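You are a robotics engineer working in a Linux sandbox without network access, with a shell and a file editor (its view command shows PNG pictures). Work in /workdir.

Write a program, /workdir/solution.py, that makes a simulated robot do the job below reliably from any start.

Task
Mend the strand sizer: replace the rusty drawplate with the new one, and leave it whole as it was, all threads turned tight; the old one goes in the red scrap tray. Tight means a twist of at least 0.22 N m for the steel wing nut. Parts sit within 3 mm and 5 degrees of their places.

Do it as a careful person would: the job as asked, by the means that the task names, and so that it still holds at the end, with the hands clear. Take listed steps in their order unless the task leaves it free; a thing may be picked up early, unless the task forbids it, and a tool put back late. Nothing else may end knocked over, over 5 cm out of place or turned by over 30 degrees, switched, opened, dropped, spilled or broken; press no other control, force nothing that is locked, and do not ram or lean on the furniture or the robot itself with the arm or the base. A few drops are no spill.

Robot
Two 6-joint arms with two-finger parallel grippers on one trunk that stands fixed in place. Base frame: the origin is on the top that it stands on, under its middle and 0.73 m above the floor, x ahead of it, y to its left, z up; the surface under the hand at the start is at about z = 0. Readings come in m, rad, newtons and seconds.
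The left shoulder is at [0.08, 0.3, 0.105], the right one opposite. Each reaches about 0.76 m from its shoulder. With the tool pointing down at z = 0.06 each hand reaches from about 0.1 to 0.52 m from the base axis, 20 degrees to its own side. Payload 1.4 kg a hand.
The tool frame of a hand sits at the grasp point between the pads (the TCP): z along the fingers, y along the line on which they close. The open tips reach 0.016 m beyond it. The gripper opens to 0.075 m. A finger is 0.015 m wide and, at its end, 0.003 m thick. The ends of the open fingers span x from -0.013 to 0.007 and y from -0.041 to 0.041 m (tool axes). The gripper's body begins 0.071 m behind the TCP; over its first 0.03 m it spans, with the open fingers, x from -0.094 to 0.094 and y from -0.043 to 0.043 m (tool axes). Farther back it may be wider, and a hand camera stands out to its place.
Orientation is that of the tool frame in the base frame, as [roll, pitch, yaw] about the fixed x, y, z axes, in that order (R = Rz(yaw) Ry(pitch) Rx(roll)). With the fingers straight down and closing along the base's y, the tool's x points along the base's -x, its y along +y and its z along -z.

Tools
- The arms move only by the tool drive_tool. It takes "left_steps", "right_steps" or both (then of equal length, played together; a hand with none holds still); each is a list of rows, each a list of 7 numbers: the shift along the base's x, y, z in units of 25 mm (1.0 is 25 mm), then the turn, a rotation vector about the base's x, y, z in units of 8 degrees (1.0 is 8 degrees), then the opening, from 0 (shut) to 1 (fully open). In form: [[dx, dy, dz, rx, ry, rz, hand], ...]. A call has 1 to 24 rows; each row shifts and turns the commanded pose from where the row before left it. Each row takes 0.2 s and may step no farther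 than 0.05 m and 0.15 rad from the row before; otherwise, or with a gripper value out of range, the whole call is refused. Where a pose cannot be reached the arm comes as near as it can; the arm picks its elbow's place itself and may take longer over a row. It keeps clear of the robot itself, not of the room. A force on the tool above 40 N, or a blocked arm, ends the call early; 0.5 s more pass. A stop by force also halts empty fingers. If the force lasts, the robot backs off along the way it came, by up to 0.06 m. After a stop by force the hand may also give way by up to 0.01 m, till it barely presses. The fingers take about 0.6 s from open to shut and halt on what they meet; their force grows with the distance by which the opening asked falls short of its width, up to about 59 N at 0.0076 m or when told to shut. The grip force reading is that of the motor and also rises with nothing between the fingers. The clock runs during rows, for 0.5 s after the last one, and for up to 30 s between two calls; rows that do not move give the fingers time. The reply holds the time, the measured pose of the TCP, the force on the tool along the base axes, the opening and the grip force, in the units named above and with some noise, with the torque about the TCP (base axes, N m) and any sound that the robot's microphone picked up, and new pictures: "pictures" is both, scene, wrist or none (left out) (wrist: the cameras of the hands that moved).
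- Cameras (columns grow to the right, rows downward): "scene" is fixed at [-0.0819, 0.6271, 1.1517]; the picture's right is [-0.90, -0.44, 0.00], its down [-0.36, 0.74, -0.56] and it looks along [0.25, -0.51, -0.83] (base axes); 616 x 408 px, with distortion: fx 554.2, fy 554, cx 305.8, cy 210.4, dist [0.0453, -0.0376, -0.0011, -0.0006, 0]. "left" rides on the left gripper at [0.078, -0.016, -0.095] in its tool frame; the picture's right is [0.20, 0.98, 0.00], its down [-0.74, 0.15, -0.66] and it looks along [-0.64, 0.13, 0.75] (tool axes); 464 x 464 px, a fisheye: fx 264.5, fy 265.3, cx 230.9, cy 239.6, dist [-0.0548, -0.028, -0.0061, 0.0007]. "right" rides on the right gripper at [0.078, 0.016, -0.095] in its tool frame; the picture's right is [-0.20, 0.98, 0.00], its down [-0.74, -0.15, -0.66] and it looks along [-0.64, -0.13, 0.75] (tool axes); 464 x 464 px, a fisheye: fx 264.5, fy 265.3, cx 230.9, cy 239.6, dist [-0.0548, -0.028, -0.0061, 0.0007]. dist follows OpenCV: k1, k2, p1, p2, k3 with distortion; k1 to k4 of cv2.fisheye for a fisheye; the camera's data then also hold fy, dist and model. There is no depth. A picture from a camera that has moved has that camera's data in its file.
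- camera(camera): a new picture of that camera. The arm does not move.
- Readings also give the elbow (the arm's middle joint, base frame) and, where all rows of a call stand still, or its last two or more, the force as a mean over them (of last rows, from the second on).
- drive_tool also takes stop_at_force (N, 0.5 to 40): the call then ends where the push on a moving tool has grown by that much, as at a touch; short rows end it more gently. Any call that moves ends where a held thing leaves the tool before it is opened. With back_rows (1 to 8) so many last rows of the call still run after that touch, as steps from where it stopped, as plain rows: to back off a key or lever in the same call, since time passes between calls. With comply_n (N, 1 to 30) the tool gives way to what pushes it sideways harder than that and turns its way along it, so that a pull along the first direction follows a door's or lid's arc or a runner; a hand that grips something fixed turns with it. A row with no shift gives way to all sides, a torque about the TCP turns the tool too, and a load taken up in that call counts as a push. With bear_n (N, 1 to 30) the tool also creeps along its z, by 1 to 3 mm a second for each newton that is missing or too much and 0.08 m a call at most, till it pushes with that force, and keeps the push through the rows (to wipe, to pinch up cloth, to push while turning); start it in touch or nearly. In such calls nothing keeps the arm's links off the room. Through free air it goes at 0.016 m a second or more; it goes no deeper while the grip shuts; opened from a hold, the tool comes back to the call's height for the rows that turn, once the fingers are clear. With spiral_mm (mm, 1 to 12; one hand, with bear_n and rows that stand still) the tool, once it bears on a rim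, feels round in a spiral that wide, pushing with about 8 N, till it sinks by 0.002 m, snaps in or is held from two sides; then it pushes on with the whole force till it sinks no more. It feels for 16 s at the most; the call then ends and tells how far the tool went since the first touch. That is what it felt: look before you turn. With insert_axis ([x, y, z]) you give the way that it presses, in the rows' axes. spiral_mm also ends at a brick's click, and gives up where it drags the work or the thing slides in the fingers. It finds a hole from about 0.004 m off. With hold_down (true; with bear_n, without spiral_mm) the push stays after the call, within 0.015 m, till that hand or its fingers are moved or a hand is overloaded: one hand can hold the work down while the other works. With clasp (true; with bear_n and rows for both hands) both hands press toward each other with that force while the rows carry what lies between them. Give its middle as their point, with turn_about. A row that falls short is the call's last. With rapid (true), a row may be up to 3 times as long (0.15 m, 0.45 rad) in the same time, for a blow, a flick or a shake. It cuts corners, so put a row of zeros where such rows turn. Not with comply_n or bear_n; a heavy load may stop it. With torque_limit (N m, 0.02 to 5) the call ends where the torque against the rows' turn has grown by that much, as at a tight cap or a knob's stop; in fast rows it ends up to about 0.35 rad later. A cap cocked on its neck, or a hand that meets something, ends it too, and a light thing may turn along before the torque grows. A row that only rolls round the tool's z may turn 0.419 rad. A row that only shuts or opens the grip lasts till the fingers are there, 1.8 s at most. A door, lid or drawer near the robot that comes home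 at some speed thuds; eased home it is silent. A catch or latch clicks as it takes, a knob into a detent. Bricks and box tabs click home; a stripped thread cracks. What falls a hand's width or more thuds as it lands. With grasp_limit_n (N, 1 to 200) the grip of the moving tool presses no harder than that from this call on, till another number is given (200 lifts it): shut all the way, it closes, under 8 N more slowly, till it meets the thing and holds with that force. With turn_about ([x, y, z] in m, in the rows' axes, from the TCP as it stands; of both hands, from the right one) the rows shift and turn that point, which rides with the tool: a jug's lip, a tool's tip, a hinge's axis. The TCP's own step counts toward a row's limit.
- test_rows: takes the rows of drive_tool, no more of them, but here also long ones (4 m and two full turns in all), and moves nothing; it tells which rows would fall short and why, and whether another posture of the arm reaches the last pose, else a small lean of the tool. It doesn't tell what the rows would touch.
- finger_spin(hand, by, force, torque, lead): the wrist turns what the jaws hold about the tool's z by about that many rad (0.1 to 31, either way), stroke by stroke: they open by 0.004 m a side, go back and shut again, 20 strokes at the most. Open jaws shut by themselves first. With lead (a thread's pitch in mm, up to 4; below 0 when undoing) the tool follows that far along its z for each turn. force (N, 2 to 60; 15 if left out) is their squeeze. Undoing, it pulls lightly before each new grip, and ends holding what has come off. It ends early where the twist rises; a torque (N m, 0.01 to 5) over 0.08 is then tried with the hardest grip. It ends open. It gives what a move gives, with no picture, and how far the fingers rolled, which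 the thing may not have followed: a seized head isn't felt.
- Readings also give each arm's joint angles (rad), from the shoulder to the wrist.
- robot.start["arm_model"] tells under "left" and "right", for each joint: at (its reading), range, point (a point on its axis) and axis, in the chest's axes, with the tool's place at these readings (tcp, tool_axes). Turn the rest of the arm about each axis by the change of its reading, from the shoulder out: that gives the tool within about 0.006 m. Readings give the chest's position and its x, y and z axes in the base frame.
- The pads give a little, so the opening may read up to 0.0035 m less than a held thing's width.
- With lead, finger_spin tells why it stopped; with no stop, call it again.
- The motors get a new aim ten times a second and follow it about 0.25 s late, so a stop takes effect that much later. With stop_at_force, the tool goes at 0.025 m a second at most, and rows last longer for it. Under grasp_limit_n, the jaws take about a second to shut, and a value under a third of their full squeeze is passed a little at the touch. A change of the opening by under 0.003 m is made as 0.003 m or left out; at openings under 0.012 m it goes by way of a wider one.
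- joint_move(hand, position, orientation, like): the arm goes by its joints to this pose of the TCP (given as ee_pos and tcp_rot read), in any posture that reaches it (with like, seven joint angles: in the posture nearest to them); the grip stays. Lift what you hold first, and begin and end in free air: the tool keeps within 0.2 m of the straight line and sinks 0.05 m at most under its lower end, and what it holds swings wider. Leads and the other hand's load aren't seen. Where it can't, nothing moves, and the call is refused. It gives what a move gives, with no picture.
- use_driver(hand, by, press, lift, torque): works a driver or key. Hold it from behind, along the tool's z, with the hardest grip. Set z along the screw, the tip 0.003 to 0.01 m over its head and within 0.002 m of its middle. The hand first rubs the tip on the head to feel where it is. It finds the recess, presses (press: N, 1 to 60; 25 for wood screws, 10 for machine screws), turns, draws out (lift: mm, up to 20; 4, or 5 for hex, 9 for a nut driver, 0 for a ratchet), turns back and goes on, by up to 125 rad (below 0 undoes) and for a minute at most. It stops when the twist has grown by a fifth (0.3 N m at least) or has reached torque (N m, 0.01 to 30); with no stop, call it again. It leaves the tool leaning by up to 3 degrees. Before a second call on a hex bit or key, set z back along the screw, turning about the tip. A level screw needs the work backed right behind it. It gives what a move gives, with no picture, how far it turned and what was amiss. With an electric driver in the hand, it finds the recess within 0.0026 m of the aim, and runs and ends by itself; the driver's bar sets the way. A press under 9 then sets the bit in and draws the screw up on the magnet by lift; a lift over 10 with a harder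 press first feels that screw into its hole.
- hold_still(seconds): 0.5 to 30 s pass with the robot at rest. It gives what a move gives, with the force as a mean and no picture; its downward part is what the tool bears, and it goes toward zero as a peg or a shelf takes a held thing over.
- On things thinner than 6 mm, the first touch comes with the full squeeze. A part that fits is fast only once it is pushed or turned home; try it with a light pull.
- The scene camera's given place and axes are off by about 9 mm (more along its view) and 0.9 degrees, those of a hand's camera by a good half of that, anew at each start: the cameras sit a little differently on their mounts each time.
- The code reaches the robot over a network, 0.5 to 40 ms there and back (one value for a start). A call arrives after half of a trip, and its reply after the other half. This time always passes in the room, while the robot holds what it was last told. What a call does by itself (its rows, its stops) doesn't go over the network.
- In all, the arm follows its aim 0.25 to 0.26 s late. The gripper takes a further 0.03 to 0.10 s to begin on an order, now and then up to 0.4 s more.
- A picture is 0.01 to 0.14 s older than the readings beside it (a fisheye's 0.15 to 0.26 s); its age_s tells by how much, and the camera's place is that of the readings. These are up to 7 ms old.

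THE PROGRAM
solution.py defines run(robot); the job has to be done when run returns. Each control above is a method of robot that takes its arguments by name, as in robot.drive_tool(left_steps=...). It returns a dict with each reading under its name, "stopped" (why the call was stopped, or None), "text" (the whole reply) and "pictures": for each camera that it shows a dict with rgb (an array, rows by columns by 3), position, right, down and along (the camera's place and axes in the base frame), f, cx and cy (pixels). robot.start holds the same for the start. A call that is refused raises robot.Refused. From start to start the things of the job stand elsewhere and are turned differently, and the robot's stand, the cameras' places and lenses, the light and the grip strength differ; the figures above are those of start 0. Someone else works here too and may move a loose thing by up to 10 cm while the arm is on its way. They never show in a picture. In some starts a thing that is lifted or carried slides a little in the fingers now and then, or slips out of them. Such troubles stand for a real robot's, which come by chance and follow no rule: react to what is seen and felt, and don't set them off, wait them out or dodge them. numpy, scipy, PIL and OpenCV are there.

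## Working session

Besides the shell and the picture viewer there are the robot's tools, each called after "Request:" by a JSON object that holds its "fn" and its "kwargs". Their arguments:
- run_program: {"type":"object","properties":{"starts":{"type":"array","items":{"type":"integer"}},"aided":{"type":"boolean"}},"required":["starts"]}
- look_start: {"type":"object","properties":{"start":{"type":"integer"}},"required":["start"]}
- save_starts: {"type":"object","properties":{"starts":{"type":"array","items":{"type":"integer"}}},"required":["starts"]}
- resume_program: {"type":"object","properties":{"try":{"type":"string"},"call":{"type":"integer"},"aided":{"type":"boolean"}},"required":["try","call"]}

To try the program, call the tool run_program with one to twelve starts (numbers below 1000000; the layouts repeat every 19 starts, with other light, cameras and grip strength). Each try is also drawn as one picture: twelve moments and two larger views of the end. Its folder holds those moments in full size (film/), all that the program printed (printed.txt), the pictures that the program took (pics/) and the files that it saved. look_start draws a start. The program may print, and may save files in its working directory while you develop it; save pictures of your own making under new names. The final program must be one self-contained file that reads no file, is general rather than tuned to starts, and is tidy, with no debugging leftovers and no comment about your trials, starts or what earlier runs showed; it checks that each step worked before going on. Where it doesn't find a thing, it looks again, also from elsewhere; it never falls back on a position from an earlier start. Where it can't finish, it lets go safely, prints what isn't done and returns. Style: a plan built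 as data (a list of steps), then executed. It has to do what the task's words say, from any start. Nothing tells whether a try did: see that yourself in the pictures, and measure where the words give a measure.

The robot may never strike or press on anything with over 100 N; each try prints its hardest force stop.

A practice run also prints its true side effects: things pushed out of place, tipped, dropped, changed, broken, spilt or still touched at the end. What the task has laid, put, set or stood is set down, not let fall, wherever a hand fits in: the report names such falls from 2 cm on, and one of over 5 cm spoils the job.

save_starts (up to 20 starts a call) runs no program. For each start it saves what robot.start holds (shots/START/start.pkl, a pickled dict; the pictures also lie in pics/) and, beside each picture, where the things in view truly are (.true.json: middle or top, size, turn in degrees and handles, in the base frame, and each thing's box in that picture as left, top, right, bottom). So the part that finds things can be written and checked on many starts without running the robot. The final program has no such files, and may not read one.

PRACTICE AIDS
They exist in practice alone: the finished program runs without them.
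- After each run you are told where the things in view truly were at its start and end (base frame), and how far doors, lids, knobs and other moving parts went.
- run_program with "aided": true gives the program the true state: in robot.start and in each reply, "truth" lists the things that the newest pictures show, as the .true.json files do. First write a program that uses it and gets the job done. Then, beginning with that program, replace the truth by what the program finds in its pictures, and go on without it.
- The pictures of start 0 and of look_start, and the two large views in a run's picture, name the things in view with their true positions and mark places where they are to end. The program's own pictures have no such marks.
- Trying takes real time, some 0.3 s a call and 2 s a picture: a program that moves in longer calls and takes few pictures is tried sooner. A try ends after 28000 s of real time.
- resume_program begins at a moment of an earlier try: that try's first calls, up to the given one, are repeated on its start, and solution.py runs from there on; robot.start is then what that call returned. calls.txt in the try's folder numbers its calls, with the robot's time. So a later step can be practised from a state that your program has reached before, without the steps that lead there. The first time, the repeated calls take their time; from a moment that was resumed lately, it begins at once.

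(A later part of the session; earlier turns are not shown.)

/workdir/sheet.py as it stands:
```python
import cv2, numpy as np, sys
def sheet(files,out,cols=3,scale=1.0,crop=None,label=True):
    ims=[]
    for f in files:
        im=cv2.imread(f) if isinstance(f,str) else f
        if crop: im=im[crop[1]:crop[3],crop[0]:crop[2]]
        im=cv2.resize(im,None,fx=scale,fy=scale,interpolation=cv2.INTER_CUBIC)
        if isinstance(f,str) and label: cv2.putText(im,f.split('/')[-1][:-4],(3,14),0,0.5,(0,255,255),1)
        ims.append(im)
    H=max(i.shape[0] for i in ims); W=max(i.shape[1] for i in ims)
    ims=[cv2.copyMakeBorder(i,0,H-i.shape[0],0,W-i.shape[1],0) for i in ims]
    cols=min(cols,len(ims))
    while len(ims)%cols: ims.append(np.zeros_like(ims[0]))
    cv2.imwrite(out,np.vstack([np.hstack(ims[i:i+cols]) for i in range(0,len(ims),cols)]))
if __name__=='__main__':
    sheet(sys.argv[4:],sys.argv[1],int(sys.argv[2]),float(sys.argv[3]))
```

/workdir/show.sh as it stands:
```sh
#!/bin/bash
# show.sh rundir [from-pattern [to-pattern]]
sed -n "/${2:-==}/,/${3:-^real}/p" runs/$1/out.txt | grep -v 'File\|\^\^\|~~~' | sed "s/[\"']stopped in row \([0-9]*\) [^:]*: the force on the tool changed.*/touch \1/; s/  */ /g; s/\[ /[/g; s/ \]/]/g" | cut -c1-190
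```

Request:
{"fn": "run_program", "kwargs": {"starts": [38,39,40,42,45,46,49,51,43,47,53,48], "aided": true}}

```text
start 38: the program ran to its end; ended at 827 s after 507 calls; force stops 0; side effects: none; picture: runs/021_start38/film.png
truly, at the start (base frame, m): new drawplate middle [0.23, -0.29, 0.034], turned -90.0 degrees; green clamp bar middle [0.23, -0.04, 0.088], turned -90.0 degrees; brass collar middle [0.23, 0.034, 0.103], turned -90.0 degrees; brass collar middle [0.23, -0.114, 0.103], turned -90.0 degrees; steel wing nut middle [0.23, 0.034, 0.122], turned -90.0 degrees; steel wing nut middle [0.23, -0.114, 0.122], turned -90.0 degrees; sizer scrap top [0.25, 0.22, 0.004], turned -90.0 degrees; red scrap tray middle [0.25, 0.22, 0.015], turned -90.0 degrees; leaflet middle [0.525, -0.066, 0.133], turned -109.0 degrees; narrow key stave middle [0.335, 0.72, 0.073], turned 180.0 degrees
truly, at the end (base frame, m): new drawplate middle [0.23, -0.04, 0.052], turned -90.0 degrees; green clamp bar middle [0.23, -0.041, 0.088], turned -90.0 degrees; brass collar middle [0.231, 0.033, 0.103], turned -59.0 degrees; brass collar middle [0.231, -0.114, 0.103], turned -105.0 degrees; steel wing nut middle [0.23, 0.034, 0.122], turned -8.0 degrees; steel wing nut middle [0.23, -0.114, 0.122], turned -80.0 degrees; rusty drawplate middle [0.235, 0.221, 0.005], turned -89.0 degrees; sizer scrap top [0.25, 0.22, 0.004], turned -90.0 degrees; red scrap tray middle [0.25, 0.22, 0.015], turned -90.0 degrees; leaflet middle [0.525, -0.066, 0.133], turned -109.0 degrees

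start 39: the program ran to its end; ended at 539 s after 325 calls; force stops 0; side effects: sizer bar is still touched; picture: runs/021_start39/film.png
truly, at the start (base frame, m): new drawplate middle [0.23, -0.29, 0.034], turned -90.0 degrees; green clamp bar middle [0.23, -0.04, 0.088], turned -90.0 degrees; brass collar middle [0.23, 0.034, 0.103], turned -90.0 degrees; brass collar middle [0.23, -0.114, 0.103], turned -90.0 degrees; steel wing nut middle [0.23, 0.034, 0.122], turned -90.0 degrees; steel wing nut middle [0.23, -0.114, 0.122], turned -90.0 degrees; rusty drawplate middle [0.23, -0.04, 0.052], turned -90.0 degrees; sizer scrap top [0.25, 0.22, 0.004], turned -90.0 degrees; red scrap tray middle [0.25, 0.22, 0.015], turned -90.0 degrees; leaflet middle [0.521, -0.058, 0.133], turned -109.0 degrees; narrow key stave middle [0.335, 0.72, 0.073], turned 180.0 degrees
truly, at the end (base frame, m): new drawplate middle [0.23, -0.04, 0.052], turned -90.0 degrees; green clamp bar middle [0.231, -0.061, 0.117], turned -90.0 degrees; brass collar middle [0.129, 0.101, 0.007], turned -84.0 degrees; brass collar middle [0.311, -0.211, 0.007], turned -120.0 degrees; steel wing nut middle [0.14, -0.001, 0.012], turned -120.0 degrees; steel wing nut middle [0.121, -0.11, 0.012], turned -119.0 degrees; rusty drawplate middle [0.232, 0.222, 0.005], turned -89.0 degrees; sizer scrap top [0.25, 0.22, 0.004], turned -90.0 degrees; red scrap tray middle [0.25, 0.22, 0.015], turned -90.0 degrees; leaflet middle [0.521, -0.058, 0.133], turned -109.0 degrees; narrow key stave middle [0.335, 0.72, 0.073], turned 180.0 degrees
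GAVE UP 8 put_on clamp bar

start 40: the program ran to its end; ended at 817 s after 533 calls; force stops 0; side effects: none; picture: runs/021_start40/film.png
truly, at the start (base frame, m): new drawplate middle [0.28, -0.19, 0.034], turned -90.0 degrees; green clamp bar middle [0.28, 0.06, 0.088], turned -90.0 degrees; brass collar middle [0.28, 0.134, 0.103], turned -90.0 degrees; brass collar middle [0.28, -0.014, 0.103], turned -90.0 degrees; steel wing nut middle [0.28, 0.134, 0.122], turned -90.0 degrees; steel wing nut middle [0.28, -0.014, 0.122], turned -90.0 degrees; rusty drawplate middle [0.28, 0.06, 0.052], turned -90.0 degrees; sizer scrap top [0.3, 0.32, 0.004], turned -90.0 degrees; red scrap tray middle [0.3, 0.32, 0.015], turned -90.0 degrees; leaflet middle [0.592, -0.07, 0.133], turned -71.0 degrees
truly, at the end (base frame, m): new drawplate middle [0.28, 0.06, 0.052], turned -90.0 degrees; green clamp bar middle [0.28, 0.061, 0.088], turned -90.0 degrees; brass collar middle [0.281, 0.134, 0.103], turned -7.0 degrees; brass collar middle [0.28, -0.013, 0.103], turned -128.0 degrees; steel wing nut middle [0.28, 0.134, 0.122], turned 18.0 degrees; steel wing nut middle [0.28, -0.014, 0.122], turned -73.0 degrees; rusty drawplate middle [0.286, 0.324, 0.005], turned -92.0 degrees; sizer scrap top [0.3, 0.32, 0.004], turned -90.0 degrees; red scrap tray middle [0.3, 0.32, 0.015], turned -90.0 degrees; leaflet middle [0.592, -0.07, 0.133], turned -71.0 degrees

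start 42: the program ran to its end; ended at 811 s after 518 calls; force stops 0; side effects: none; picture: runs/021_start42/film.png
truly, at the start (base frame, m): new drawplate middle [0.28, -0.24, 0.034], turned -90.0 degrees; green clamp bar middle [0.28, 0.01, 0.088], turned -90.0 degrees; brass collar middle [0.28, 0.084, 0.103], turned -90.0 degrees; brass collar middle [0.28, -0.064, 0.103], turned -90.0 degrees; steel wing nut middle [0.28, 0.084, 0.122], turned -90.0 degrees; steel wing nut middle [0.28, -0.064, 0.122], turned -90.0 degrees; rusty drawplate middle [0.28, 0.01, 0.052], turned -90.0 degrees; sizer scrap top [0.3, 0.27, 0.004], turned -90.0 degrees; red scrap tray middle [0.3, 0.27, 0.015], turned -90.0 degrees; leaflet middle [0.538, 0.068, 0.133], turned -110.0 degrees
truly, at the end (base frame, m): new drawplate middle [0.28, 0.011, 0.052], turned -90.0 degrees; green clamp bar middle [0.28, 0.01, 0.088], turned -90.0 degrees; brass collar middle [0.281, 0.084, 0.103], turned 30.0 degrees; brass collar middle [0.28, -0.063, 0.103], turned -138.0 degrees; steel wing nut middle [0.28, 0.084, 0.122], turned 9.0 degrees; steel wing nut middle [0.28, -0.064, 0.122], turned -83.0 degrees; rusty drawplate middle [0.284, 0.273, 0.005], turned -88.0 degrees; sizer scrap top [0.3, 0.27, 0.004], turned -90.0 degrees; red scrap tray middle [0.3, 0.27, 0.015], turned -90.0 degrees; leaflet middle [0.577, 0.078, 0.133], turned -103.0 degrees

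start 45: the program ran to its end; ended at 797 s after 507 calls; force stops 0; side effects: none; picture: runs/021_start45/film.png
truly, at the start (base frame, m): new drawplate middle [0.23, -0.34, 0.034], turned -90.0 degrees; green clamp bar middle [0.23, -0.09, 0.088], turned -90.0 degrees; brass collar middle [0.23, -0.016, 0.103], turned -90.0 degrees; brass collar middle [0.23, -0.164, 0.103], turned -90.0 degrees; steel wing nut middle [0.23, -0.016, 0.122], turned -90.0 degrees; steel wing nut middle [0.23, -0.164, 0.122], turned -90.0 degrees; rusty drawplate middle [0.23, -0.09, 0.052], turned -90.0 degrees; sizer scrap top [0.25, 0.17, 0.004], turned -90.0 degrees; red scrap tray middle [0.25, 0.17, 0.015], turned -90.0 degrees; leaflet middle [0.493, -0.006, 0.133], turned -101.0 degrees; narrow key stave middle [0.335, 0.67, 0.073], turned 180.0 degrees
truly, at the end (base frame, m): new drawplate middle [0.23, -0.091, 0.052], turned -90.0 degrees; green clamp bar middle [0.231, -0.09, 0.088], turned -90.0 degrees; brass collar middle [0.231, -0.016, 0.103], turned -138.0 degrees; brass collar middle [0.23, -0.165, 0.103], turned -144.0 degrees; steel wing nut middle [0.23, -0.016, 0.122], turned -71.0 degrees; steel wing nut middle [0.23, -0.164, 0.122], turned -75.0 degrees; rusty drawplate middle [0.231, 0.174, 0.005], turned -90.0 degrees; sizer scrap top [0.25, 0.17, 0.004], turned -90.0 degrees; red scrap tray middle [0.25, 0.17, 0.015], turned -90.0 degrees; leaflet middle [0.503, 0.001, 0.133], turned -99.0 degrees

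start 46: the program ran to its end; ended at 562 s after 339 calls; force stops 0; side effects: none; picture: runs/021_start46/film.png
truly, at the start (base frame, m): new drawplate middle [0.28, -0.29, 0.034], turned -90.0 degrees; green clamp bar middle [0.28, -0.04, 0.088], turned -90.0 degrees; brass collar middle [0.28, 0.034, 0.103], turned -90.0 degrees; brass collar middle [0.28, -0.114, 0.103], turned -90.0 degrees; steel wing nut middle [0.28, 0.034, 0.122], turned -90.0 degrees; steel wing nut middle [0.28, -0.114, 0.122], turned -90.0 degrees; rusty drawplate middle [0.28, -0.04, 0.052], turned -90.0 degrees; sizer scrap top [0.3, 0.22, 0.004], turned -90.0 degrees; red scrap tray middle [0.3, 0.22, 0.015], turned -90.0 degrees; leaflet middle [0.545, -0.004, 0.133], turned -79.0 degrees; narrow key stave middle [0.385, 0.72, 0.073], turned 180.0 degrees
truly, at the end (base frame, m): new drawplate middle [0.28, -0.041, 0.052], turned -90.0 degrees; green clamp bar middle [0.281, -0.041, 0.088], turned -90.0 degrees; brass collar middle [0.18, 0.131, 0.007], turned -86.0 degrees; brass collar middle [0.186, -0.174, 0.011], turned -153.0 degrees; steel wing nut middle [0.371, 0.041, 0.012], turned -90.0 degrees; steel wing nut middle [0.391, -0.132, 0.012], turned -120.0 degrees; rusty drawplate middle [0.286, 0.223, 0.005], turned -90.0 degrees; sizer scrap top [0.3, 0.22, 0.004], turned -90.0 degrees; red scrap tray middle [0.3, 0.22, 0.015], turned -90.0 degrees; leaflet middle [0.545, -0.004, 0.133], turned -79.0 degrees
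GAVE UP 9 put_on right collar

start 49: the program ran to its end; ended at 478 s after 249 calls; force stops 0; side effects: none; picture: runs/021_start49/film.png
truly, at the start (base frame, m): new drawplate middle [0.18, -0.39, 0.034], turned -90.0 degrees; green clamp bar middle [0.18, -0.14, 0.088], turned -90.0 degrees; brass collar middle [0.18, -0.066, 0.103], turned -90.0 degrees; brass collar middle [0.18, -0.214, 0.103], turned -90.0 degrees; steel wing nut middle [0.18, -0.066, 0.122], turned -90.0 degrees; steel wing nut middle [0.18, -0.214, 0.122], turned -90.0 degrees; rusty drawplate middle [0.18, -0.14, 0.052], turned -90.0 degrees; sizer scrap top [0.2, 0.12, 0.004], turned -90.0 degrees; leaflet middle [0.429, -0.275, 0.133], turned -82.0 degrees; red scrap tray middle [0.2, 0.12, 0.015], turned -90.0 degrees; narrow key stave middle [0.285, 0.62, 0.073], turned 180.0 degrees
truly, at the end (base frame, m): new drawplate middle [0.18, -0.39, 0.034], turned -90.0 degrees; green clamp bar middle [0.28, -0.081, 0.008], turned -105.0 degrees; brass collar middle [0.091, 0.061, 0.007], turned -98.0 degrees; brass collar middle [0.26, -0.379, 0.007], turned 143.0 degrees; steel wing nut middle [0.041, -0.12, 0.012], turned -180.0 degrees; steel wing nut middle [0.271, -0.289, 0.012], turned -150.0 degrees; rusty drawplate middle [0.179, 0.121, 0.005], turned -91.0 degrees; sizer scrap top [0.2, 0.12, 0.004], turned -90.0 degrees; red scrap tray middle [0.2, 0.12, 0.015], turned -90.0 degrees; narrow key stave middle [0.285, 0.62, 0.073], turned 180.0 degrees; narrow key stave middle [0.285, 0.715, 0.073], turned 180.0 degrees
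GAVE UP 7 put_on new plate

start 51: the program ran to its end; ended at 752 s after 495 calls; force stops 0; side effects: none; picture: runs/021_start51/film.png
truly, at the start (base frame, m): new drawplate middle [0.23, -0.39, 0.034], turned -90.0 degrees; green clamp bar middle [0.23, -0.14, 0.088], turned -90.0 degrees; brass collar middle [0.23, -0.066, 0.103], turned -90.0 degrees; brass collar middle [0.23, -0.214, 0.103], turned -90.0 degrees; steel wing nut middle [0.23, -0.066, 0.122], turned -90.0 degrees; steel wing nut middle [0.23, -0.214, 0.122], turned -90.0 degrees; rusty drawplate middle [0.23, -0.14, 0.052], turned -90.0 degrees; sizer scrap top [0.25, 0.12, 0.004], turned -90.0 degrees; leaflet middle [0.497, -0.22, 0.133], turned -79.0 degrees; red scrap tray middle [0.25, 0.12, 0.015], turned -90.0 degrees; narrow key stave middle [0.335, 0.62, 0.073], turned 180.0 degrees
truly, at the end (base frame, m): new drawplate middle [0.23, -0.141, 0.052], turned -90.0 degrees; green clamp bar middle [0.23, -0.14, 0.088], turned -90.0 degrees; brass collar middle [0.229, -0.066, 0.103], turned -96.0 degrees; brass collar middle [0.231, -0.214, 0.103], turned -122.0 degrees; steel wing nut middle [0.23, -0.066, 0.122], turned -74.0 degrees; steel wing nut middle [0.23, -0.214, 0.122], turned -100.0 degrees; rusty drawplate middle [0.232, 0.12, 0.005], turned -90.0 degrees; sizer scrap top [0.25, 0.12, 0.004], turned -90.0 degrees; red scrap tray middle [0.25, 0.12, 0.015], turned -90.0 degrees; leaflet middle [0.497, -0.22, 0.133], turned -79.0 degrees

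start 43: the program ran to its end; ended at 889 s after 521 calls; force stops 0; side effects: none; picture: runs/021_start43/film.png
truly, at the start (base frame, m): new drawplate middle [0.28, -0.24, 0.034], turned -90.0 degrees; green clamp bar middle [0.28, 0.01, 0.088], turned -90.0 degrees; brass collar middle [0.28, 0.084, 0.103], turned -90.0 degrees; brass collar middle [0.28, -0.064, 0.103], turned -90.0 degrees; steel wing nut middle [0.28, 0.084, 0.122], turned -90.0 degrees; steel wing nut middle [0.28, -0.064, 0.122], turned -90.0 degrees; rusty drawplate middle [0.28, 0.01, 0.052], turned -90.0 degrees; sizer scrap top [0.3, 0.27, 0.004], turned -90.0 degrees; red scrap tray middle [0.3, 0.27, 0.015], turned -90.0 degrees; leaflet middle [0.594, 0.038, 0.133], turned -100.0 degrees
truly, at the end (base frame, m): new drawplate middle [0.28, 0.009, 0.052], turned -90.0 degrees; green clamp bar middle [0.279, 0.011, 0.088], turned -90.0 degrees; brass collar middle [0.281, 0.084, 0.103], turned -74.0 degrees; brass collar middle [0.28, -0.064, 0.103], turned 143.0 degrees; steel wing nut middle [0.28, 0.084, 0.122], turned 20.0 degrees; steel wing nut middle [0.28, -0.064, 0.122], turned -83.0 degrees; rusty drawplate middle [0.284, 0.273, 0.005], turned -87.0 degrees; sizer scrap top [0.3, 0.27, 0.004], turned -90.0 degrees; red scrap tray middle [0.3, 0.27, 0.015], turned -90.0 degrees; leaflet middle [0.594, 0.038, 0.133], turned -100.0 degrees

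start 47: the program ran to its end; ended at 824 s after 491 calls; force stops 0; side effects: none; picture: runs/021_start47/film.png
truly, at the start (base frame, m): new drawplate middle [0.28, -0.19, 0.034], turned -90.0 degrees; green clamp bar middle [0.28, 0.06, 0.088], turned -90.0 degrees; brass collar middle [0.28, 0.134, 0.103], turned -90.0 degrees; brass collar middle [0.28, -0.014, 0.103], turned -90.0 degrees; steel wing nut middle [0.28, 0.134, 0.122], turned -90.0 degrees; steel wing nut middle [0.28, -0.014, 0.122], turned -90.0 degrees; rusty drawplate middle [0.28, 0.06, 0.052], turned -90.0 degrees; sizer scrap top [0.3, 0.32, 0.004], turned -90.0 degrees; red scrap tray middle [0.3, 0.32, 0.015], turned -90.0 degrees; leaflet middle [0.565, 0.17, 0.133], turned -74.0 degrees
truly, at the end (base frame, m): new drawplate middle [0.28, 0.06, 0.052], turned -90.0 degrees; green clamp bar middle [0.279, 0.06, 0.088], turned -90.0 degrees; brass collar middle [0.28, 0.133, 0.103], turned -42.0 degrees; brass collar middle [0.281, -0.014, 0.103], turned 139.0 degrees; steel wing nut middle [0.28, 0.134, 0.122], turned 11.0 degrees; steel wing nut middle [0.28, -0.014, 0.122], turned -74.0 degrees; rusty drawplate middle [0.285, 0.322, 0.005], turned -93.0 degrees; sizer scrap top [0.3, 0.32, 0.004], turned -90.0 degrees; red scrap tray middle [0.3, 0.32, 0.015], turned -90.0 degrees; leaflet middle [0.565, 0.17, 0.133], turned -74.0 degrees

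start 53: the program ran to its end; ended at 772 s after 488 calls; force stops 0; side effects: none; picture: runs/021_start53/film.png
truly, at the start (base frame, m): new drawplate middle [0.23, -0.34, 0.034], turned -90.0 degrees; green clamp bar middle [0.23, -0.09, 0.088], turned -90.0 degrees; brass collar middle [0.23, -0.016, 0.103], turned -90.0 degrees; brass collar middle [0.23, -0.164, 0.103], turned -90.0 degrees; steel wing nut middle [0.23, -0.016, 0.122], turned -90.0 degrees; steel wing nut middle [0.23, -0.164, 0.122], turned -90.0 degrees; rusty drawplate middle [0.23, -0.09, 0.052], turned -90.0 degrees; sizer scrap top [0.25, 0.17, 0.004], turned -90.0 degrees; red scrap tray middle [0.25, 0.17, 0.015], turned -90.0 degrees; leaflet middle [0.514, -0.013, 0.133], turned -96.0 degrees; narrow key stave middle [0.335, 0.67, 0.073], turned 180.0 degrees
truly, at the end (base frame, m): new drawplate middle [0.23, -0.091, 0.052], turned -90.0 degrees; green clamp bar middle [0.23, -0.091, 0.088], turned -90.0 degrees; brass collar middle [0.231, -0.016, 0.103], turned -121.0 degrees; brass collar middle [0.231, -0.164, 0.103], turned -146.0 degrees; steel wing nut middle [0.23, -0.016, 0.122], turned -69.0 degrees; steel wing nut middle [0.23, -0.164, 0.122], turned -94.0 degrees; rusty drawplate middle [0.231, 0.172, 0.005], turned -87.0 degrees; sizer scrap top [0.25, 0.17, 0.004], turned -90.0 degrees; red scrap tray middle [0.25, 0.17, 0.015], turned -90.0 degrees; leaflet middle [0.514, -0.013, 0.133], turned -96.0 degrees

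start 48: the program ran to its end; ended at 254 s after 150 calls; force stops 0; side effects: none; picture: runs/021_start48/film.png
truly, at the start (base frame, m): new drawplate middle [0.28, -0.29, 0.034], turned -90.0 degrees; green clamp bar middle [0.28, -0.04, 0.088], turned -90.0 degrees; brass collar middle [0.28, 0.034, 0.103], turned -90.0 degrees; brass collar middle [0.28, -0.114, 0.103], turned -90.0 degrees; steel wing nut middle [0.28, 0.034, 0.122], turned -90.0 degrees; steel wing nut middle [0.28, -0.114, 0.122], turned -90.0 degrees; rusty drawplate middle [0.28, -0.04, 0.052], turned -90.0 degrees; sizer scrap top [0.3, 0.22, 0.004], turned -90.0 degrees; red scrap tray middle [0.3, 0.22, 0.015], turned -90.0 degrees; leaflet middle [0.542, -0.168, 0.133], turned -95.0 degrees; narrow key stave middle [0.385, 0.72, 0.073], turned 180.0 degrees
truly, at the end (base frame, m): new drawplate middle [0.28, -0.29, 0.034], turned -90.0 degrees; green clamp bar middle [0.28, -0.04, 0.088], turned -90.0 degrees; brass collar middle [0.28, 0.034, 0.103], turned -90.0 degrees; brass collar middle [0.28, -0.114, 0.103], turned -90.0 degrees; steel wing nut middle [0.28, 0.034, 0.122], turned -90.0 degrees; steel wing nut middle [0.392, -0.096, 0.012], turned -120.0 degrees; rusty drawplate middle [0.28, -0.04, 0.052], turned -90.0 degrees; sizer scrap top [0.3, 0.22, 0.004], turned -90.0 degrees; red scrap tray middle [0.3, 0.22, 0.015], turned -90.0 degrees; leaflet middle [0.542, -0.168, 0.133], turned -95.0 degrees
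/workdir/src/c_view.py:64: RuntimeWarning: invalid value encountered in divide
  share = self.tint @ tint / (tint @ tint)
/workdir/src/c_view.py:65: RuntimeWarning: invalid value encountered in divide
  aside = abs(self.tint @ (tint[::-1] * [1, -1])) / (tint @ tint)
GAVE UP 1 unscrew right wing nut
```

```bash
cd /workdir; for s in 38 39 40 42 43 45 46 47 48 49 51 53; do echo "#### $s"; grep -E '^(survey|unscrew|take_off|scrap|put_on|screw_on|withdraw|real|Traceback)|left the tool|thud' runs/021_start$s/out.txt | cut -c1-220; done
```

```text
#### 38
put_on clamp bar: the clamp bar did not go in
real 2522.8003811836243 cpu 94.773470921
#### 39
put_on clamp bar: the clamp bar stuck on its way down
put_on clamp bar: the clamp bar stuck on its way down
put_on clamp bar: the clamp bar stuck on its way down
put_on clamp bar: the clamp bar stuck on its way down
real 1737.2245211601257 cpu 81.895416487
#### 40
screw_on left wing nut: the left wing nut did not go in
real 2409.785642147064 cpu 98.474939297
#### 42
put_on left collar: the left collar was not where it had been
real 2398.003585100174 cpu 93.307252334
#### 43
put_on right collar: the right collar was not where it had been
real 2558.2876620292664 cpu 99.464925596
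#### 45
   ! 160 ['stopped in row 5 (right hand): the held thing left the tool; the commanded pose is now the meas']
take_off left collar: the right arm was stopped: stopped in row 5 (right hand): the held thing left the tool; the commanded pose is now the measured one
real 2414.6303696632385 cpu 100.886349588
#### 46
   ! 313 ['stopped in row 4 (right hand): the held thing left the tool; the commanded pose is now the meas']
put_on right collar: the right arm was stopped: stopped in row 4 (right hand): the held thing left the tool; the commanded pose is now the measured one
put_on right collar: the right collar was not where it had been
put_on right collar: the right collar was not where it had been
put_on right collar: the right collar was not where it had been
real 1663.7442729473114 cpu 86.080508377
#### 47
real 2484.952070236206 cpu 83.397926762
#### 48
   ! 87 ['stopped in row 1 (right hand): the held thing left the tool; the commanded pose is now the meas']
unscrew right wing nut: the right arm was stopped: stopped in row 1 (right hand): the held thing left the tool; the commanded pose is now the measured one
unscrew right wing nut: the right wing nut is nowhere to be seen
unscrew right wing nut: the right wing nut is nowhere to be seen
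unscrew right wing nut: the right wing nut is nowhere to be seen
real 749.5246829986572 cpu 41.878246371
#### 49
scrap rusty plate: the plate did not reach the tray's floor
put_on new plate: no hand gets at the new plate
put_on new plate: no hand gets at the new plate
put_on new plate: no hand gets at the new plate
put_on new plate: no hand gets at the new plate
real 1449.019280910492 cpu 62.48281585
#### 51
real 2310.1553196907043 cpu 94.491226207
#### 53
real 2312.9505026340485 cpu 104.527247471
```

```bash
cd /workdir && ./show.sh 021_start39 '== 8' | head -120
```

```text
== 8 put_on clamp bar call 273 t=475.3 real 1521
 choose #273 t=475.3 clamp bar right [0. 0. 19.5] lean 0 yaw 90
 go #276 t=480.4 tool [108.68 9.42 44.] roll 46 lag [-2.8 -0.5 1.3] F [0.8 -0.01 1.2] Tz -0.03 gap 24.0
 look 278 right tool [109.1 9.07 43.25] located True jump [0.53 -0.23 -0.15 0.01 -0.04 -0.03]
 truth [('clamp bar', 119, -40, 8, -89.0, 0)]
 follow #278 t=481.3 clamp bar True [118.86 -15.98 -0.07 0. 0. 0.53]
 settle #280 t=485.6 miss 0.8 tool [119.21 -15.31 40.92] roll 51 lag [-0.4 -0.4 -0.1] F [2.02 1.27 -0.1] Tz -0.02 gap 55.0
 look 282 right tool [119.35 -16.39 23.15] located True jump [0.12 0.05 0.29 0.02 -0.02 -0.03]
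 follow #282 t=486.9 clamp bar True [118.33 -17.02 0.17 0. 0. 0.6]
 settle #283 t=488.2 miss 0.3 tool [118.44 -17.15 19.47] roll 51 lag [0.3 -0.9 1.1] F [0.51 0.49 1.1] Tz 0.02 gap 55.0
 look 286 right tool [119.25 -16.39 42.16] located True jump [0.81 -0.22 -0.48 -0.02 -0.14 -0.06]
 felt True held [0. -0.18 19.2] change [-0.51 0.18 0.02 -0.39 -0.23 0.08] at [119.49 -16.43 22.96 -0.43 -0.45 0.63]
 truth [('clamp bar', 120, -39, 32, -89.0, 0)]
 lift #286 t=491.1 tool [119.25 -16.39 42.16] roll 51 lag [0.4 0.1 -1.7] F [-1.73 -1.87 -1.1] Tz 0.00 gap 33.2
 go #288 t=494.8 tool [-1.16 0.77 155.21] roll 33 lag [-0.7 0.6 0.9] F [1.74 2.37 0.9] Tz 0.04 gap 33.2
 look 289 right tool [-0.88 0.55 155.23] located True jump [0.28 -0.23 0.02 -0.04 -0.04 -0.04]
 felt True held [-0.06 -0.14 19.14] change [-0.04 0.07 0.06 -0.23 -0.08 0.08] at [-0.77 0.7 136.09 -0.28 -0.28 -0.16]
 truth [('clamp bar', -2, -22, 143, -90.0, 0)]
 settle #290 t=496.0 miss 0.9 tool [-0.25 -1.07 150.85] roll 33 lag [-0.9 -0.2 0.6] F [0.62 1.09 0.3] Tz -0.02 gap 33.2
 look 291 right tool [-1.58 -1.49 150.64] located True jump [-1.33 -0.41 -0.21 -0.12 0.3 0.03]
 felt True held [-0.1 -0.14 19.1] change [-0. 0.03 0.04 -0.01 -0.04 0.01] at [-1.68 -1.23 131.54 -0.08 0.29 -0.11]
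 truth [('clamp bar', -2, -23, 139, -90.0, 1)]
 settle #294 t=498.7 miss 0.5 tool [0.12 -0.32 147.66] roll 34 lag [-0.8 -0.2 0.6] F [-0.8 0.31 0.4] Tz 0.00 gap 33.2
 lower #295 t=500.2 above -0.5 tool [0.15 0.45 139.56] roll 34 lag [-0.7 0.4 2.] F [0.74 2.59 3.4] Tz -0.01 gap 33.2
 ! 296 [touch 5
 lower #296 t=502.2 above 20.0 tool [-0.25 -1.48 119.13] roll 34 lag [0. 0. 0.] F [-1.31 -0.88 -0.3] Tz 0.03 gap 33.2
put_on clamp bar: the clamp bar stuck on its way down
 go #298 t=504.9 tool [0.77 1.54 152.71] roll 33 lag [0.8 1.8 -1.4] F [-1.12 -1.18 -1.] Tz 0.00 gap 33.2
 look 299 right tool [0.79 1.56 152.71] located True jump [0.02 0.02 0. 0.01 -0.01 -0.01]
 felt False held [-0.1 -0.14 19.1] change [0. 0. 0. 0. 0. 0.] at [0.87 1.9 133.62 0.18 -0.25 -0.13]
 truth [('clamp bar', 1, -20, 151, -90.0, 19)]
 settle #300 t=507.2 miss 0.6 tool [-0.08 -0.79 151.32] roll 33 lag [0.7 1.3 -1.2] F [0.22 1.5 -0.1] Tz -0.01 gap 33.2
 look 301 right tool [-0.34 -0.77 151.54] located True jump [-0.27 0.02 0.22 0.01 0.02 0.03]
 felt 1 held [3.25 -0.16 16.66] change [0.05 -3.37 2.4 -19.31 0.11 0.34] at [-0.38 -3.86 134.85 -19.34 0.38 0.2]
 truth [('clamp bar', -1, -23, 149, -90.0, 19)]
 settle #302 t=510.2 miss 0.6 tool [-0.04 -2.8 145.39] roll 33 lag [0.6 0.9 -1.6] F [1.11 0.98 1.2] Tz -0.01 gap 33.2
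 lower #303 t=511.7 above -0.2 tool [0.32 -2.83 137.53] roll 34 lag [1. 0.6 0.1] F [1.12 1.58 5.4] Tz -0.01 gap 33.2
 ! 304 [touch 5
 lower #304 t=513.8 above 18.8 tool [-0.56 -3.71 115.57] roll 33 lag [0. 0. 0.] F [-1.42 -1.18 1.5] Tz -0.01 gap 33.2
put_on clamp bar: the clamp bar stuck on its way down
 go #306 t=516.6 tool [0.1 -1.57 149.84] roll 33 lag [0.2 1.1 -1.9] F [-0.92 -1.49 -1.3] Tz -0.01 gap 33.2
 look 307 right tool [0.84 -1.55 149.98] located True jump [0.74 0.03 0.14 0.01 -0.16 -0.12]
 felt False held [3.25 -0.16 16.66] change [0. 0. 0. 0. 0. 0.] at [0.96 1.09 133.2 0.08 -0.12 -0.06]
 truth [('clamp bar', 1, -23, 152, -90.0, 19)]
 settle #309 t=519.7 miss 0.5 tool [0.23 -2.58 149.18] roll 33 lag [0.1 0.2 -1.8] F [0.59 -0.41 -0.9] Tz -0.02 gap 33.2
 look 310 right tool [0.25 -2.55 149.21] located True jump [0.02 0.02 0.03 0.01 -0. -0.]
 felt False held [3.25 -0.16 16.66] change [0. 0. 0. 0. 0. 0.] at [0.34 0.05 132.43 -0.02 -0.01 -0.13]
 truth [('clamp bar', 0, -23, 151, -90.0, 20)]
 settle #311 t=521.9 miss 0.6 tool [-0.46 -2.6 145.93] roll 34 lag [-0.3 0.2 -1.7] F [-0.1 0.1 0.1] Tz -0.04 gap 33.2
 lower #313 t=524.0 above -1.6 tool [-0.08 -2.62 136.13] roll 34 lag [-0. 0.7 -1.7] F [-0.1 0.1 -1.5] Tz -0.01 gap 33.2
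 ! 314 [touch 5
 lower #314 t=526.0 above 18.0 tool [0.04 -2.54 114.81] roll 34 lag [0. 0. 0.] F [-0.94 -2.49 1.9] Tz 0.06 gap 33.2
put_on clamp bar: the clamp bar stuck on its way down
 go #316 t=528.8 tool [-0.61 -2.56 150.55] roll 33 lag [-0.5 0.1 -1.3] F [-1.51 -0.98 -2.4] Tz -0.02 gap 33.2
 look 317 right tool [-0.2 -2.49 150.59] located True jump [0.41 0.07 0.03 0.01 -0.09 -0.02]
 felt False held [3.25 -0.16 16.66] change [0. 0. 0. 0. 0. 0.] at [-0.19 0.03 133.79 -0.33 0.21 0.09]
 truth [('clamp bar', 0, -24, 152, -90.0, 19)]
 settle #318 t=531.2 miss 0.7 tool [0.06 -2.72 149.16] roll 33 lag [-0.3 0. -0.9] F [-0.01 -1. -0.4] Tz -0.01 gap 33.2
 look 319 right tool [-0.27 -2.78 149.11] located True jump [-0.32 -0.06 -0.05 -0.01 0.08 -0.01]
 felt False held [3.25 -0.16 16.66] change [0. 0. 0. 0. 0. 0.] at [-0.33 -0.27 132.32 -0.32 0.5 -0.24]
 truth [('clamp bar', 0, -24, 151, -90.0, 19)]
 settle #322 t=535.3 miss 0.5 tool [-0.33 -2.34 145.97] roll 34 lag [-0.2 0.1 -1.1] F [-0.4 -0.19 0.5] Tz -0.01 gap 33.2
 lower #324 t=537.4 above -1.8 tool [-0.29 -2.81 135.98] roll 33 lag [0.2 -0.8 -0.7] F [1.71 0.47 0.1] Tz 0.01 gap 33.2
 ! 325 [touch 5
 lower #325 t=539.5 above 17.9 tool [0.05 -0.27 114.66] roll 33 lag [0. 0. 0.] F [-0.24 -2.5 1.4] Tz 0.02 gap 33.2
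put_on clamp bar: the clamp bar stuck on its way down
real 1737.2245211601257 cpu 81.895416487
```

```bash
cd /workdir && ./show.sh 021_start38 '== 8' '== 9' | head -80
```

```text
== 8 put_on clamp bar call 273 t=471.6 real 1505
 choose #273 t=471.6 clamp bar right [0. 0. 19.5] lean 0 yaw 90
 go #276 t=476.9 tool [-102.5 8.38 46.05] roll 14 lag [-1. -0.3 0.9] F [-0. 0.7 1.2] Tz -0.01 gap 24.4
 look 278 right tool [-103.05 6.49 45.11] located True jump [-0.74 -0.61 -0.2 -0.12 0.09 -0.05]
 follow #278 t=477.8 clamp bar True [-100.83 9.49 3.4 0. 0. 0.2]
 settle #279 t=479.1 miss 0.7 tool [-101.33 9.55 44.02] roll 14 lag [-1.3 -1.5 -0.3] F [-1.09 -2.8 -0.8] Tz 0.01 gap 55.4
 look 281 right tool [-100.09 9.2 25.01] located True jump [0.01 -0.5 0.22 -0.08 -0. -0.04]
 follow #281 t=480.4 clamp bar True [-100.33 9.86 2.43 0. 0. 0.21]
 settle #282 t=481.6 miss 0.6 tool [-100.18 9.54 22.2] roll 14 lag [-0.5 -1.8 -0.3] F [-0.39 -1.6 0.6] Tz 0.01 gap 55.4
 look 285 right tool [-99.8 11.5 46.5] located True jump [0.23 0.54 -0.58 0.11 -0.02 -0.03]
 felt True held [1.09 -0.07 19.71] change [-0.2 -0.24 0.03 -0.25 -0.1 -0.03] at [-99.76 10.53 26.79 -0.12 -0.12 0.15]
 truth [('clamp bar', -98, 10, 32, -90.0, 0)]
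 lift #285 t=484.5 tool [-99.8 11.5 46.5] roll 14 lag [-0.4 -0.6 -1.5] F [0.1 0.2 -2.4] Tz -0.02 gap 33.1
 go #287 t=487.9 tool [0.93 1.92 153.95] roll 32 lag [0.9 1. -0.8] F [-0.59 -2.2 -0.4] Tz -0.06 gap 33.1
 look 288 right tool [-0.16 1.73 153.87] located True jump [-1.09 -0.19 -0.08 -0.08 0.18 -0.19]
 felt True held [1.48 -0.02 19.72] change [-0.06 -0.39 -0.01 0.09 0.01 0.13] at [-0.17 0.29 134.15 -0.28 -0.14 -0.08]
 truth [('clamp bar', 1, 0, 141, -90.0, 0)]
 settle #290 t=489.9 miss 0.9 tool [-0.51 0.81 152.09] roll 32 lag [-0. -0.6 0.1] F [-1.1 -1.2 -0.5] Tz 0.00 gap 33.1
 look 291 right tool [0.31 0.69 152.16] located True jump [0.82 -0.12 0.07 -0.03 -0.18 0.05]
 felt True held [1.48 -0.03 19.7] change [0.01 -0. 0.02 0.04 -0.01 -0.02] at [0.33 -0.69 132.45 -0.02 -0.23 0.14]
 truth [('clamp bar', 0, -1, 139, -90.0, 0)]
 settle #294 t=492.6 miss 0.4 tool [-0.09 1.55 148.71] roll 32 lag [0.3 0.5 -0.4] F [1.39 2.21 0.5] Tz 0.01 gap 33.1
 ! 296 [touch 3
 lower #296 t=494.6 above 3.8 tool [-0.3 0.56 144.47] roll 32 lag [0. 0. 0.] F [-0.3 -1. -1.5] Tz 0.01 gap 33.1
put_on clamp bar: the clamp bar did not go in
 go #298 t=496.3 tool [0.59 1.51 154.23] roll 32 lag [0.5 0.2 -0.4] F [0.3 -1.3 -0.9] Tz 0.00 gap 33.1
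 look 299 right tool [0.36 1.77 154.19] located True jump [-0.24 0.26 -0.04 0.06 0.06 0.03]
 felt True held [1.54 -0.02 19.66] change [-0.01 -0.07 0.04 -0.32 -0.04 -0.] at [0.35 0.41 134.51 -0.1 -0.23 -0.09]
 truth [('clamp bar', 0, 0, 141, -90.0, 0)]
 settle #301 t=498.2 miss 0.7 tool [0.27 1.11 152.13] roll 33 lag [-0. -0.4 0.4] F [-1. 0.1 -1.4] Tz 0.00 gap 33.1
 look 302 right tool [0.24 0.99 152.12] located True jump [-0.02 -0.12 -0.02 -0.03 0.01 -0.03]
 felt True held [1.55 -0.04 19.66] change [0.02 -0.01 0.01 -0.03 -0.01 -0.02] at [0.17 -0.44 132.45 -0.33 0.05 0.26]
 settle #305 t=501.0 miss 0.6 tool [-0.35 1.52 148.69] roll 32 lag [-0.1 0.7 -1.8] F [-0.3 -0.2 -1.1] Tz -0.01 gap 33.1
 lower #307 t=503.3 above -2.1 tool [-0.48 1.3 138.6] roll 32 lag [-0.5 0.2 -0.5] F [0.4 1.2 0.3] Tz -0.02 gap 33.1
 ! 309 [touch 6
 lower #309 t=506.8 above 1.1 tool [-0.06 0.65 100.77] roll 32 lag [0. 0. 0.] F [-0. 0.2 1.6] Tz -0.01 gap 33.1
 look 313 right tool [1.26 1.31 120.44] located True jump [0.58 -0.26 -1.11 -0.05 -0.09 -0.09]
 truth [('clamp bar', 0, -1, 88, -90.0, 0)]
 seated #313 t=509.9 clamp bar True [0.21 -0.75 81.43 -0.52 0.19 -0.13]
== 9 put_on right collar call 313 t=509.9 real 1626
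```

```bash
cd /workdir && ./show.sh 021_start39 '== 5' '== 6' | head -80; python3 sheet.py tmp/s.png 3 0.6 runs/021_start39/v0{278,282,286,289,291,299}.jpg
```

```text
== 5 take_off clamp bar call 198 t=368.4 real 1169
 choose #198 t=368.4 clamp bar right [0. 0. 19.5] lean 0 yaw 90
 go #200 t=372.9 tool [0.66 1.91 122.36] roll 34 lag [1.1 1.6 1.3] F [-2.33 -1.97 0.] Tz 0.00 gap 42.9
 look 202 right tool [-0.15 2.56 120.56] located True jump [-0.21 -0.3 -1.36 -0.08 0.23 -0.31]
 settle #203 t=375.1 miss 1.6 tool [-0.74 -1.19 120.22] roll 33 lag [-0.2 1.3 -0.] F [1.43 1.78 0.6] Tz -0.03 gap 54.8
 look 205 right tool [-1.6 -1.72 101.76] located True jump [-0.13 -0.03 -0.27 0.01 0.07 0.01]
 settle #206 t=377.7 miss 0.6 tool [-0.08 0.34 99.06] roll 33 lag [-1.7 -0. -0.] F [-0.9 -0.29 -0.1] Tz -0.01 gap 54.8
 look 209 right tool [-0.35 0.02 153.37] located True jump [-0.32 0.03 0. 0.01 0.07 0.04]
 felt True held [1.11 -0. 18.96] change [0.39 0.28 0.14 -0.63 -0. -0.17] at [-0.34 -1.04 134.41 -0.5 -0.05 -0.07]
 truth [('clamp bar', -1, -1, 142, -90.0, 0)]
 lift #209 t=381.8 tool [-0.35 0.02 153.37] roll 33 lag [-1.6 -0.4 -1.] F [-0.11 -0.9 -1.6] Tz 0.02 gap 33.2
 parking #209 t=381.8 clamp bar [110. 10. 0. 0. 0. 0.]
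 go #211 t=387.2 tool [109.33 11.06 38.63] roll 46 lag [-0.7 0.2 -0.4] F [0.12 1.1 -0.1] Tz -0.02 gap 33.2
 look 212 right tool [109.52 10.9 38.45] located True jump [0.19 -0.16 -0.18 -0.01 0. 0.03]
 felt True held [1.3 -0.05 18.91] change [0.05 -0.19 0.05 0.01 -0.02 -0.09] at [109.47 9.82 19.53 0.04 0.24 0.08]
 truth [('clamp bar', 110, 10, 27, -90.0, 1)]
 settle #213 t=388.4 miss 0.6 tool [109.62 10.68 34.03] roll 46 lag [-1.1 -0.2 -0.3] F [-0.49 0.61 -0.2] Tz 0.00 gap 33.2
 ! 215 [touch 5
 lower #215 t=390.9 above 0.5 tool [109.59 10.97 19.44] roll 46 lag [0. 0. 0.] F [-0.32 -1.6 -1.1] Tz 0.00 gap 33.2
 look 219 right tool [112.15 11.63 39.8] located True jump [0.9 -0.16 -0.45 -0.02 -0.15 0.03]
 truth [('clamp bar', 111, 10, 8, -90.0, 0)]
 follow #219 t=393.7 clamp bar True [111.71 10.21 1.51 0. 0. -0.02]
== 6 scrap rusty plate call 219 t=393.7 real 1245
```

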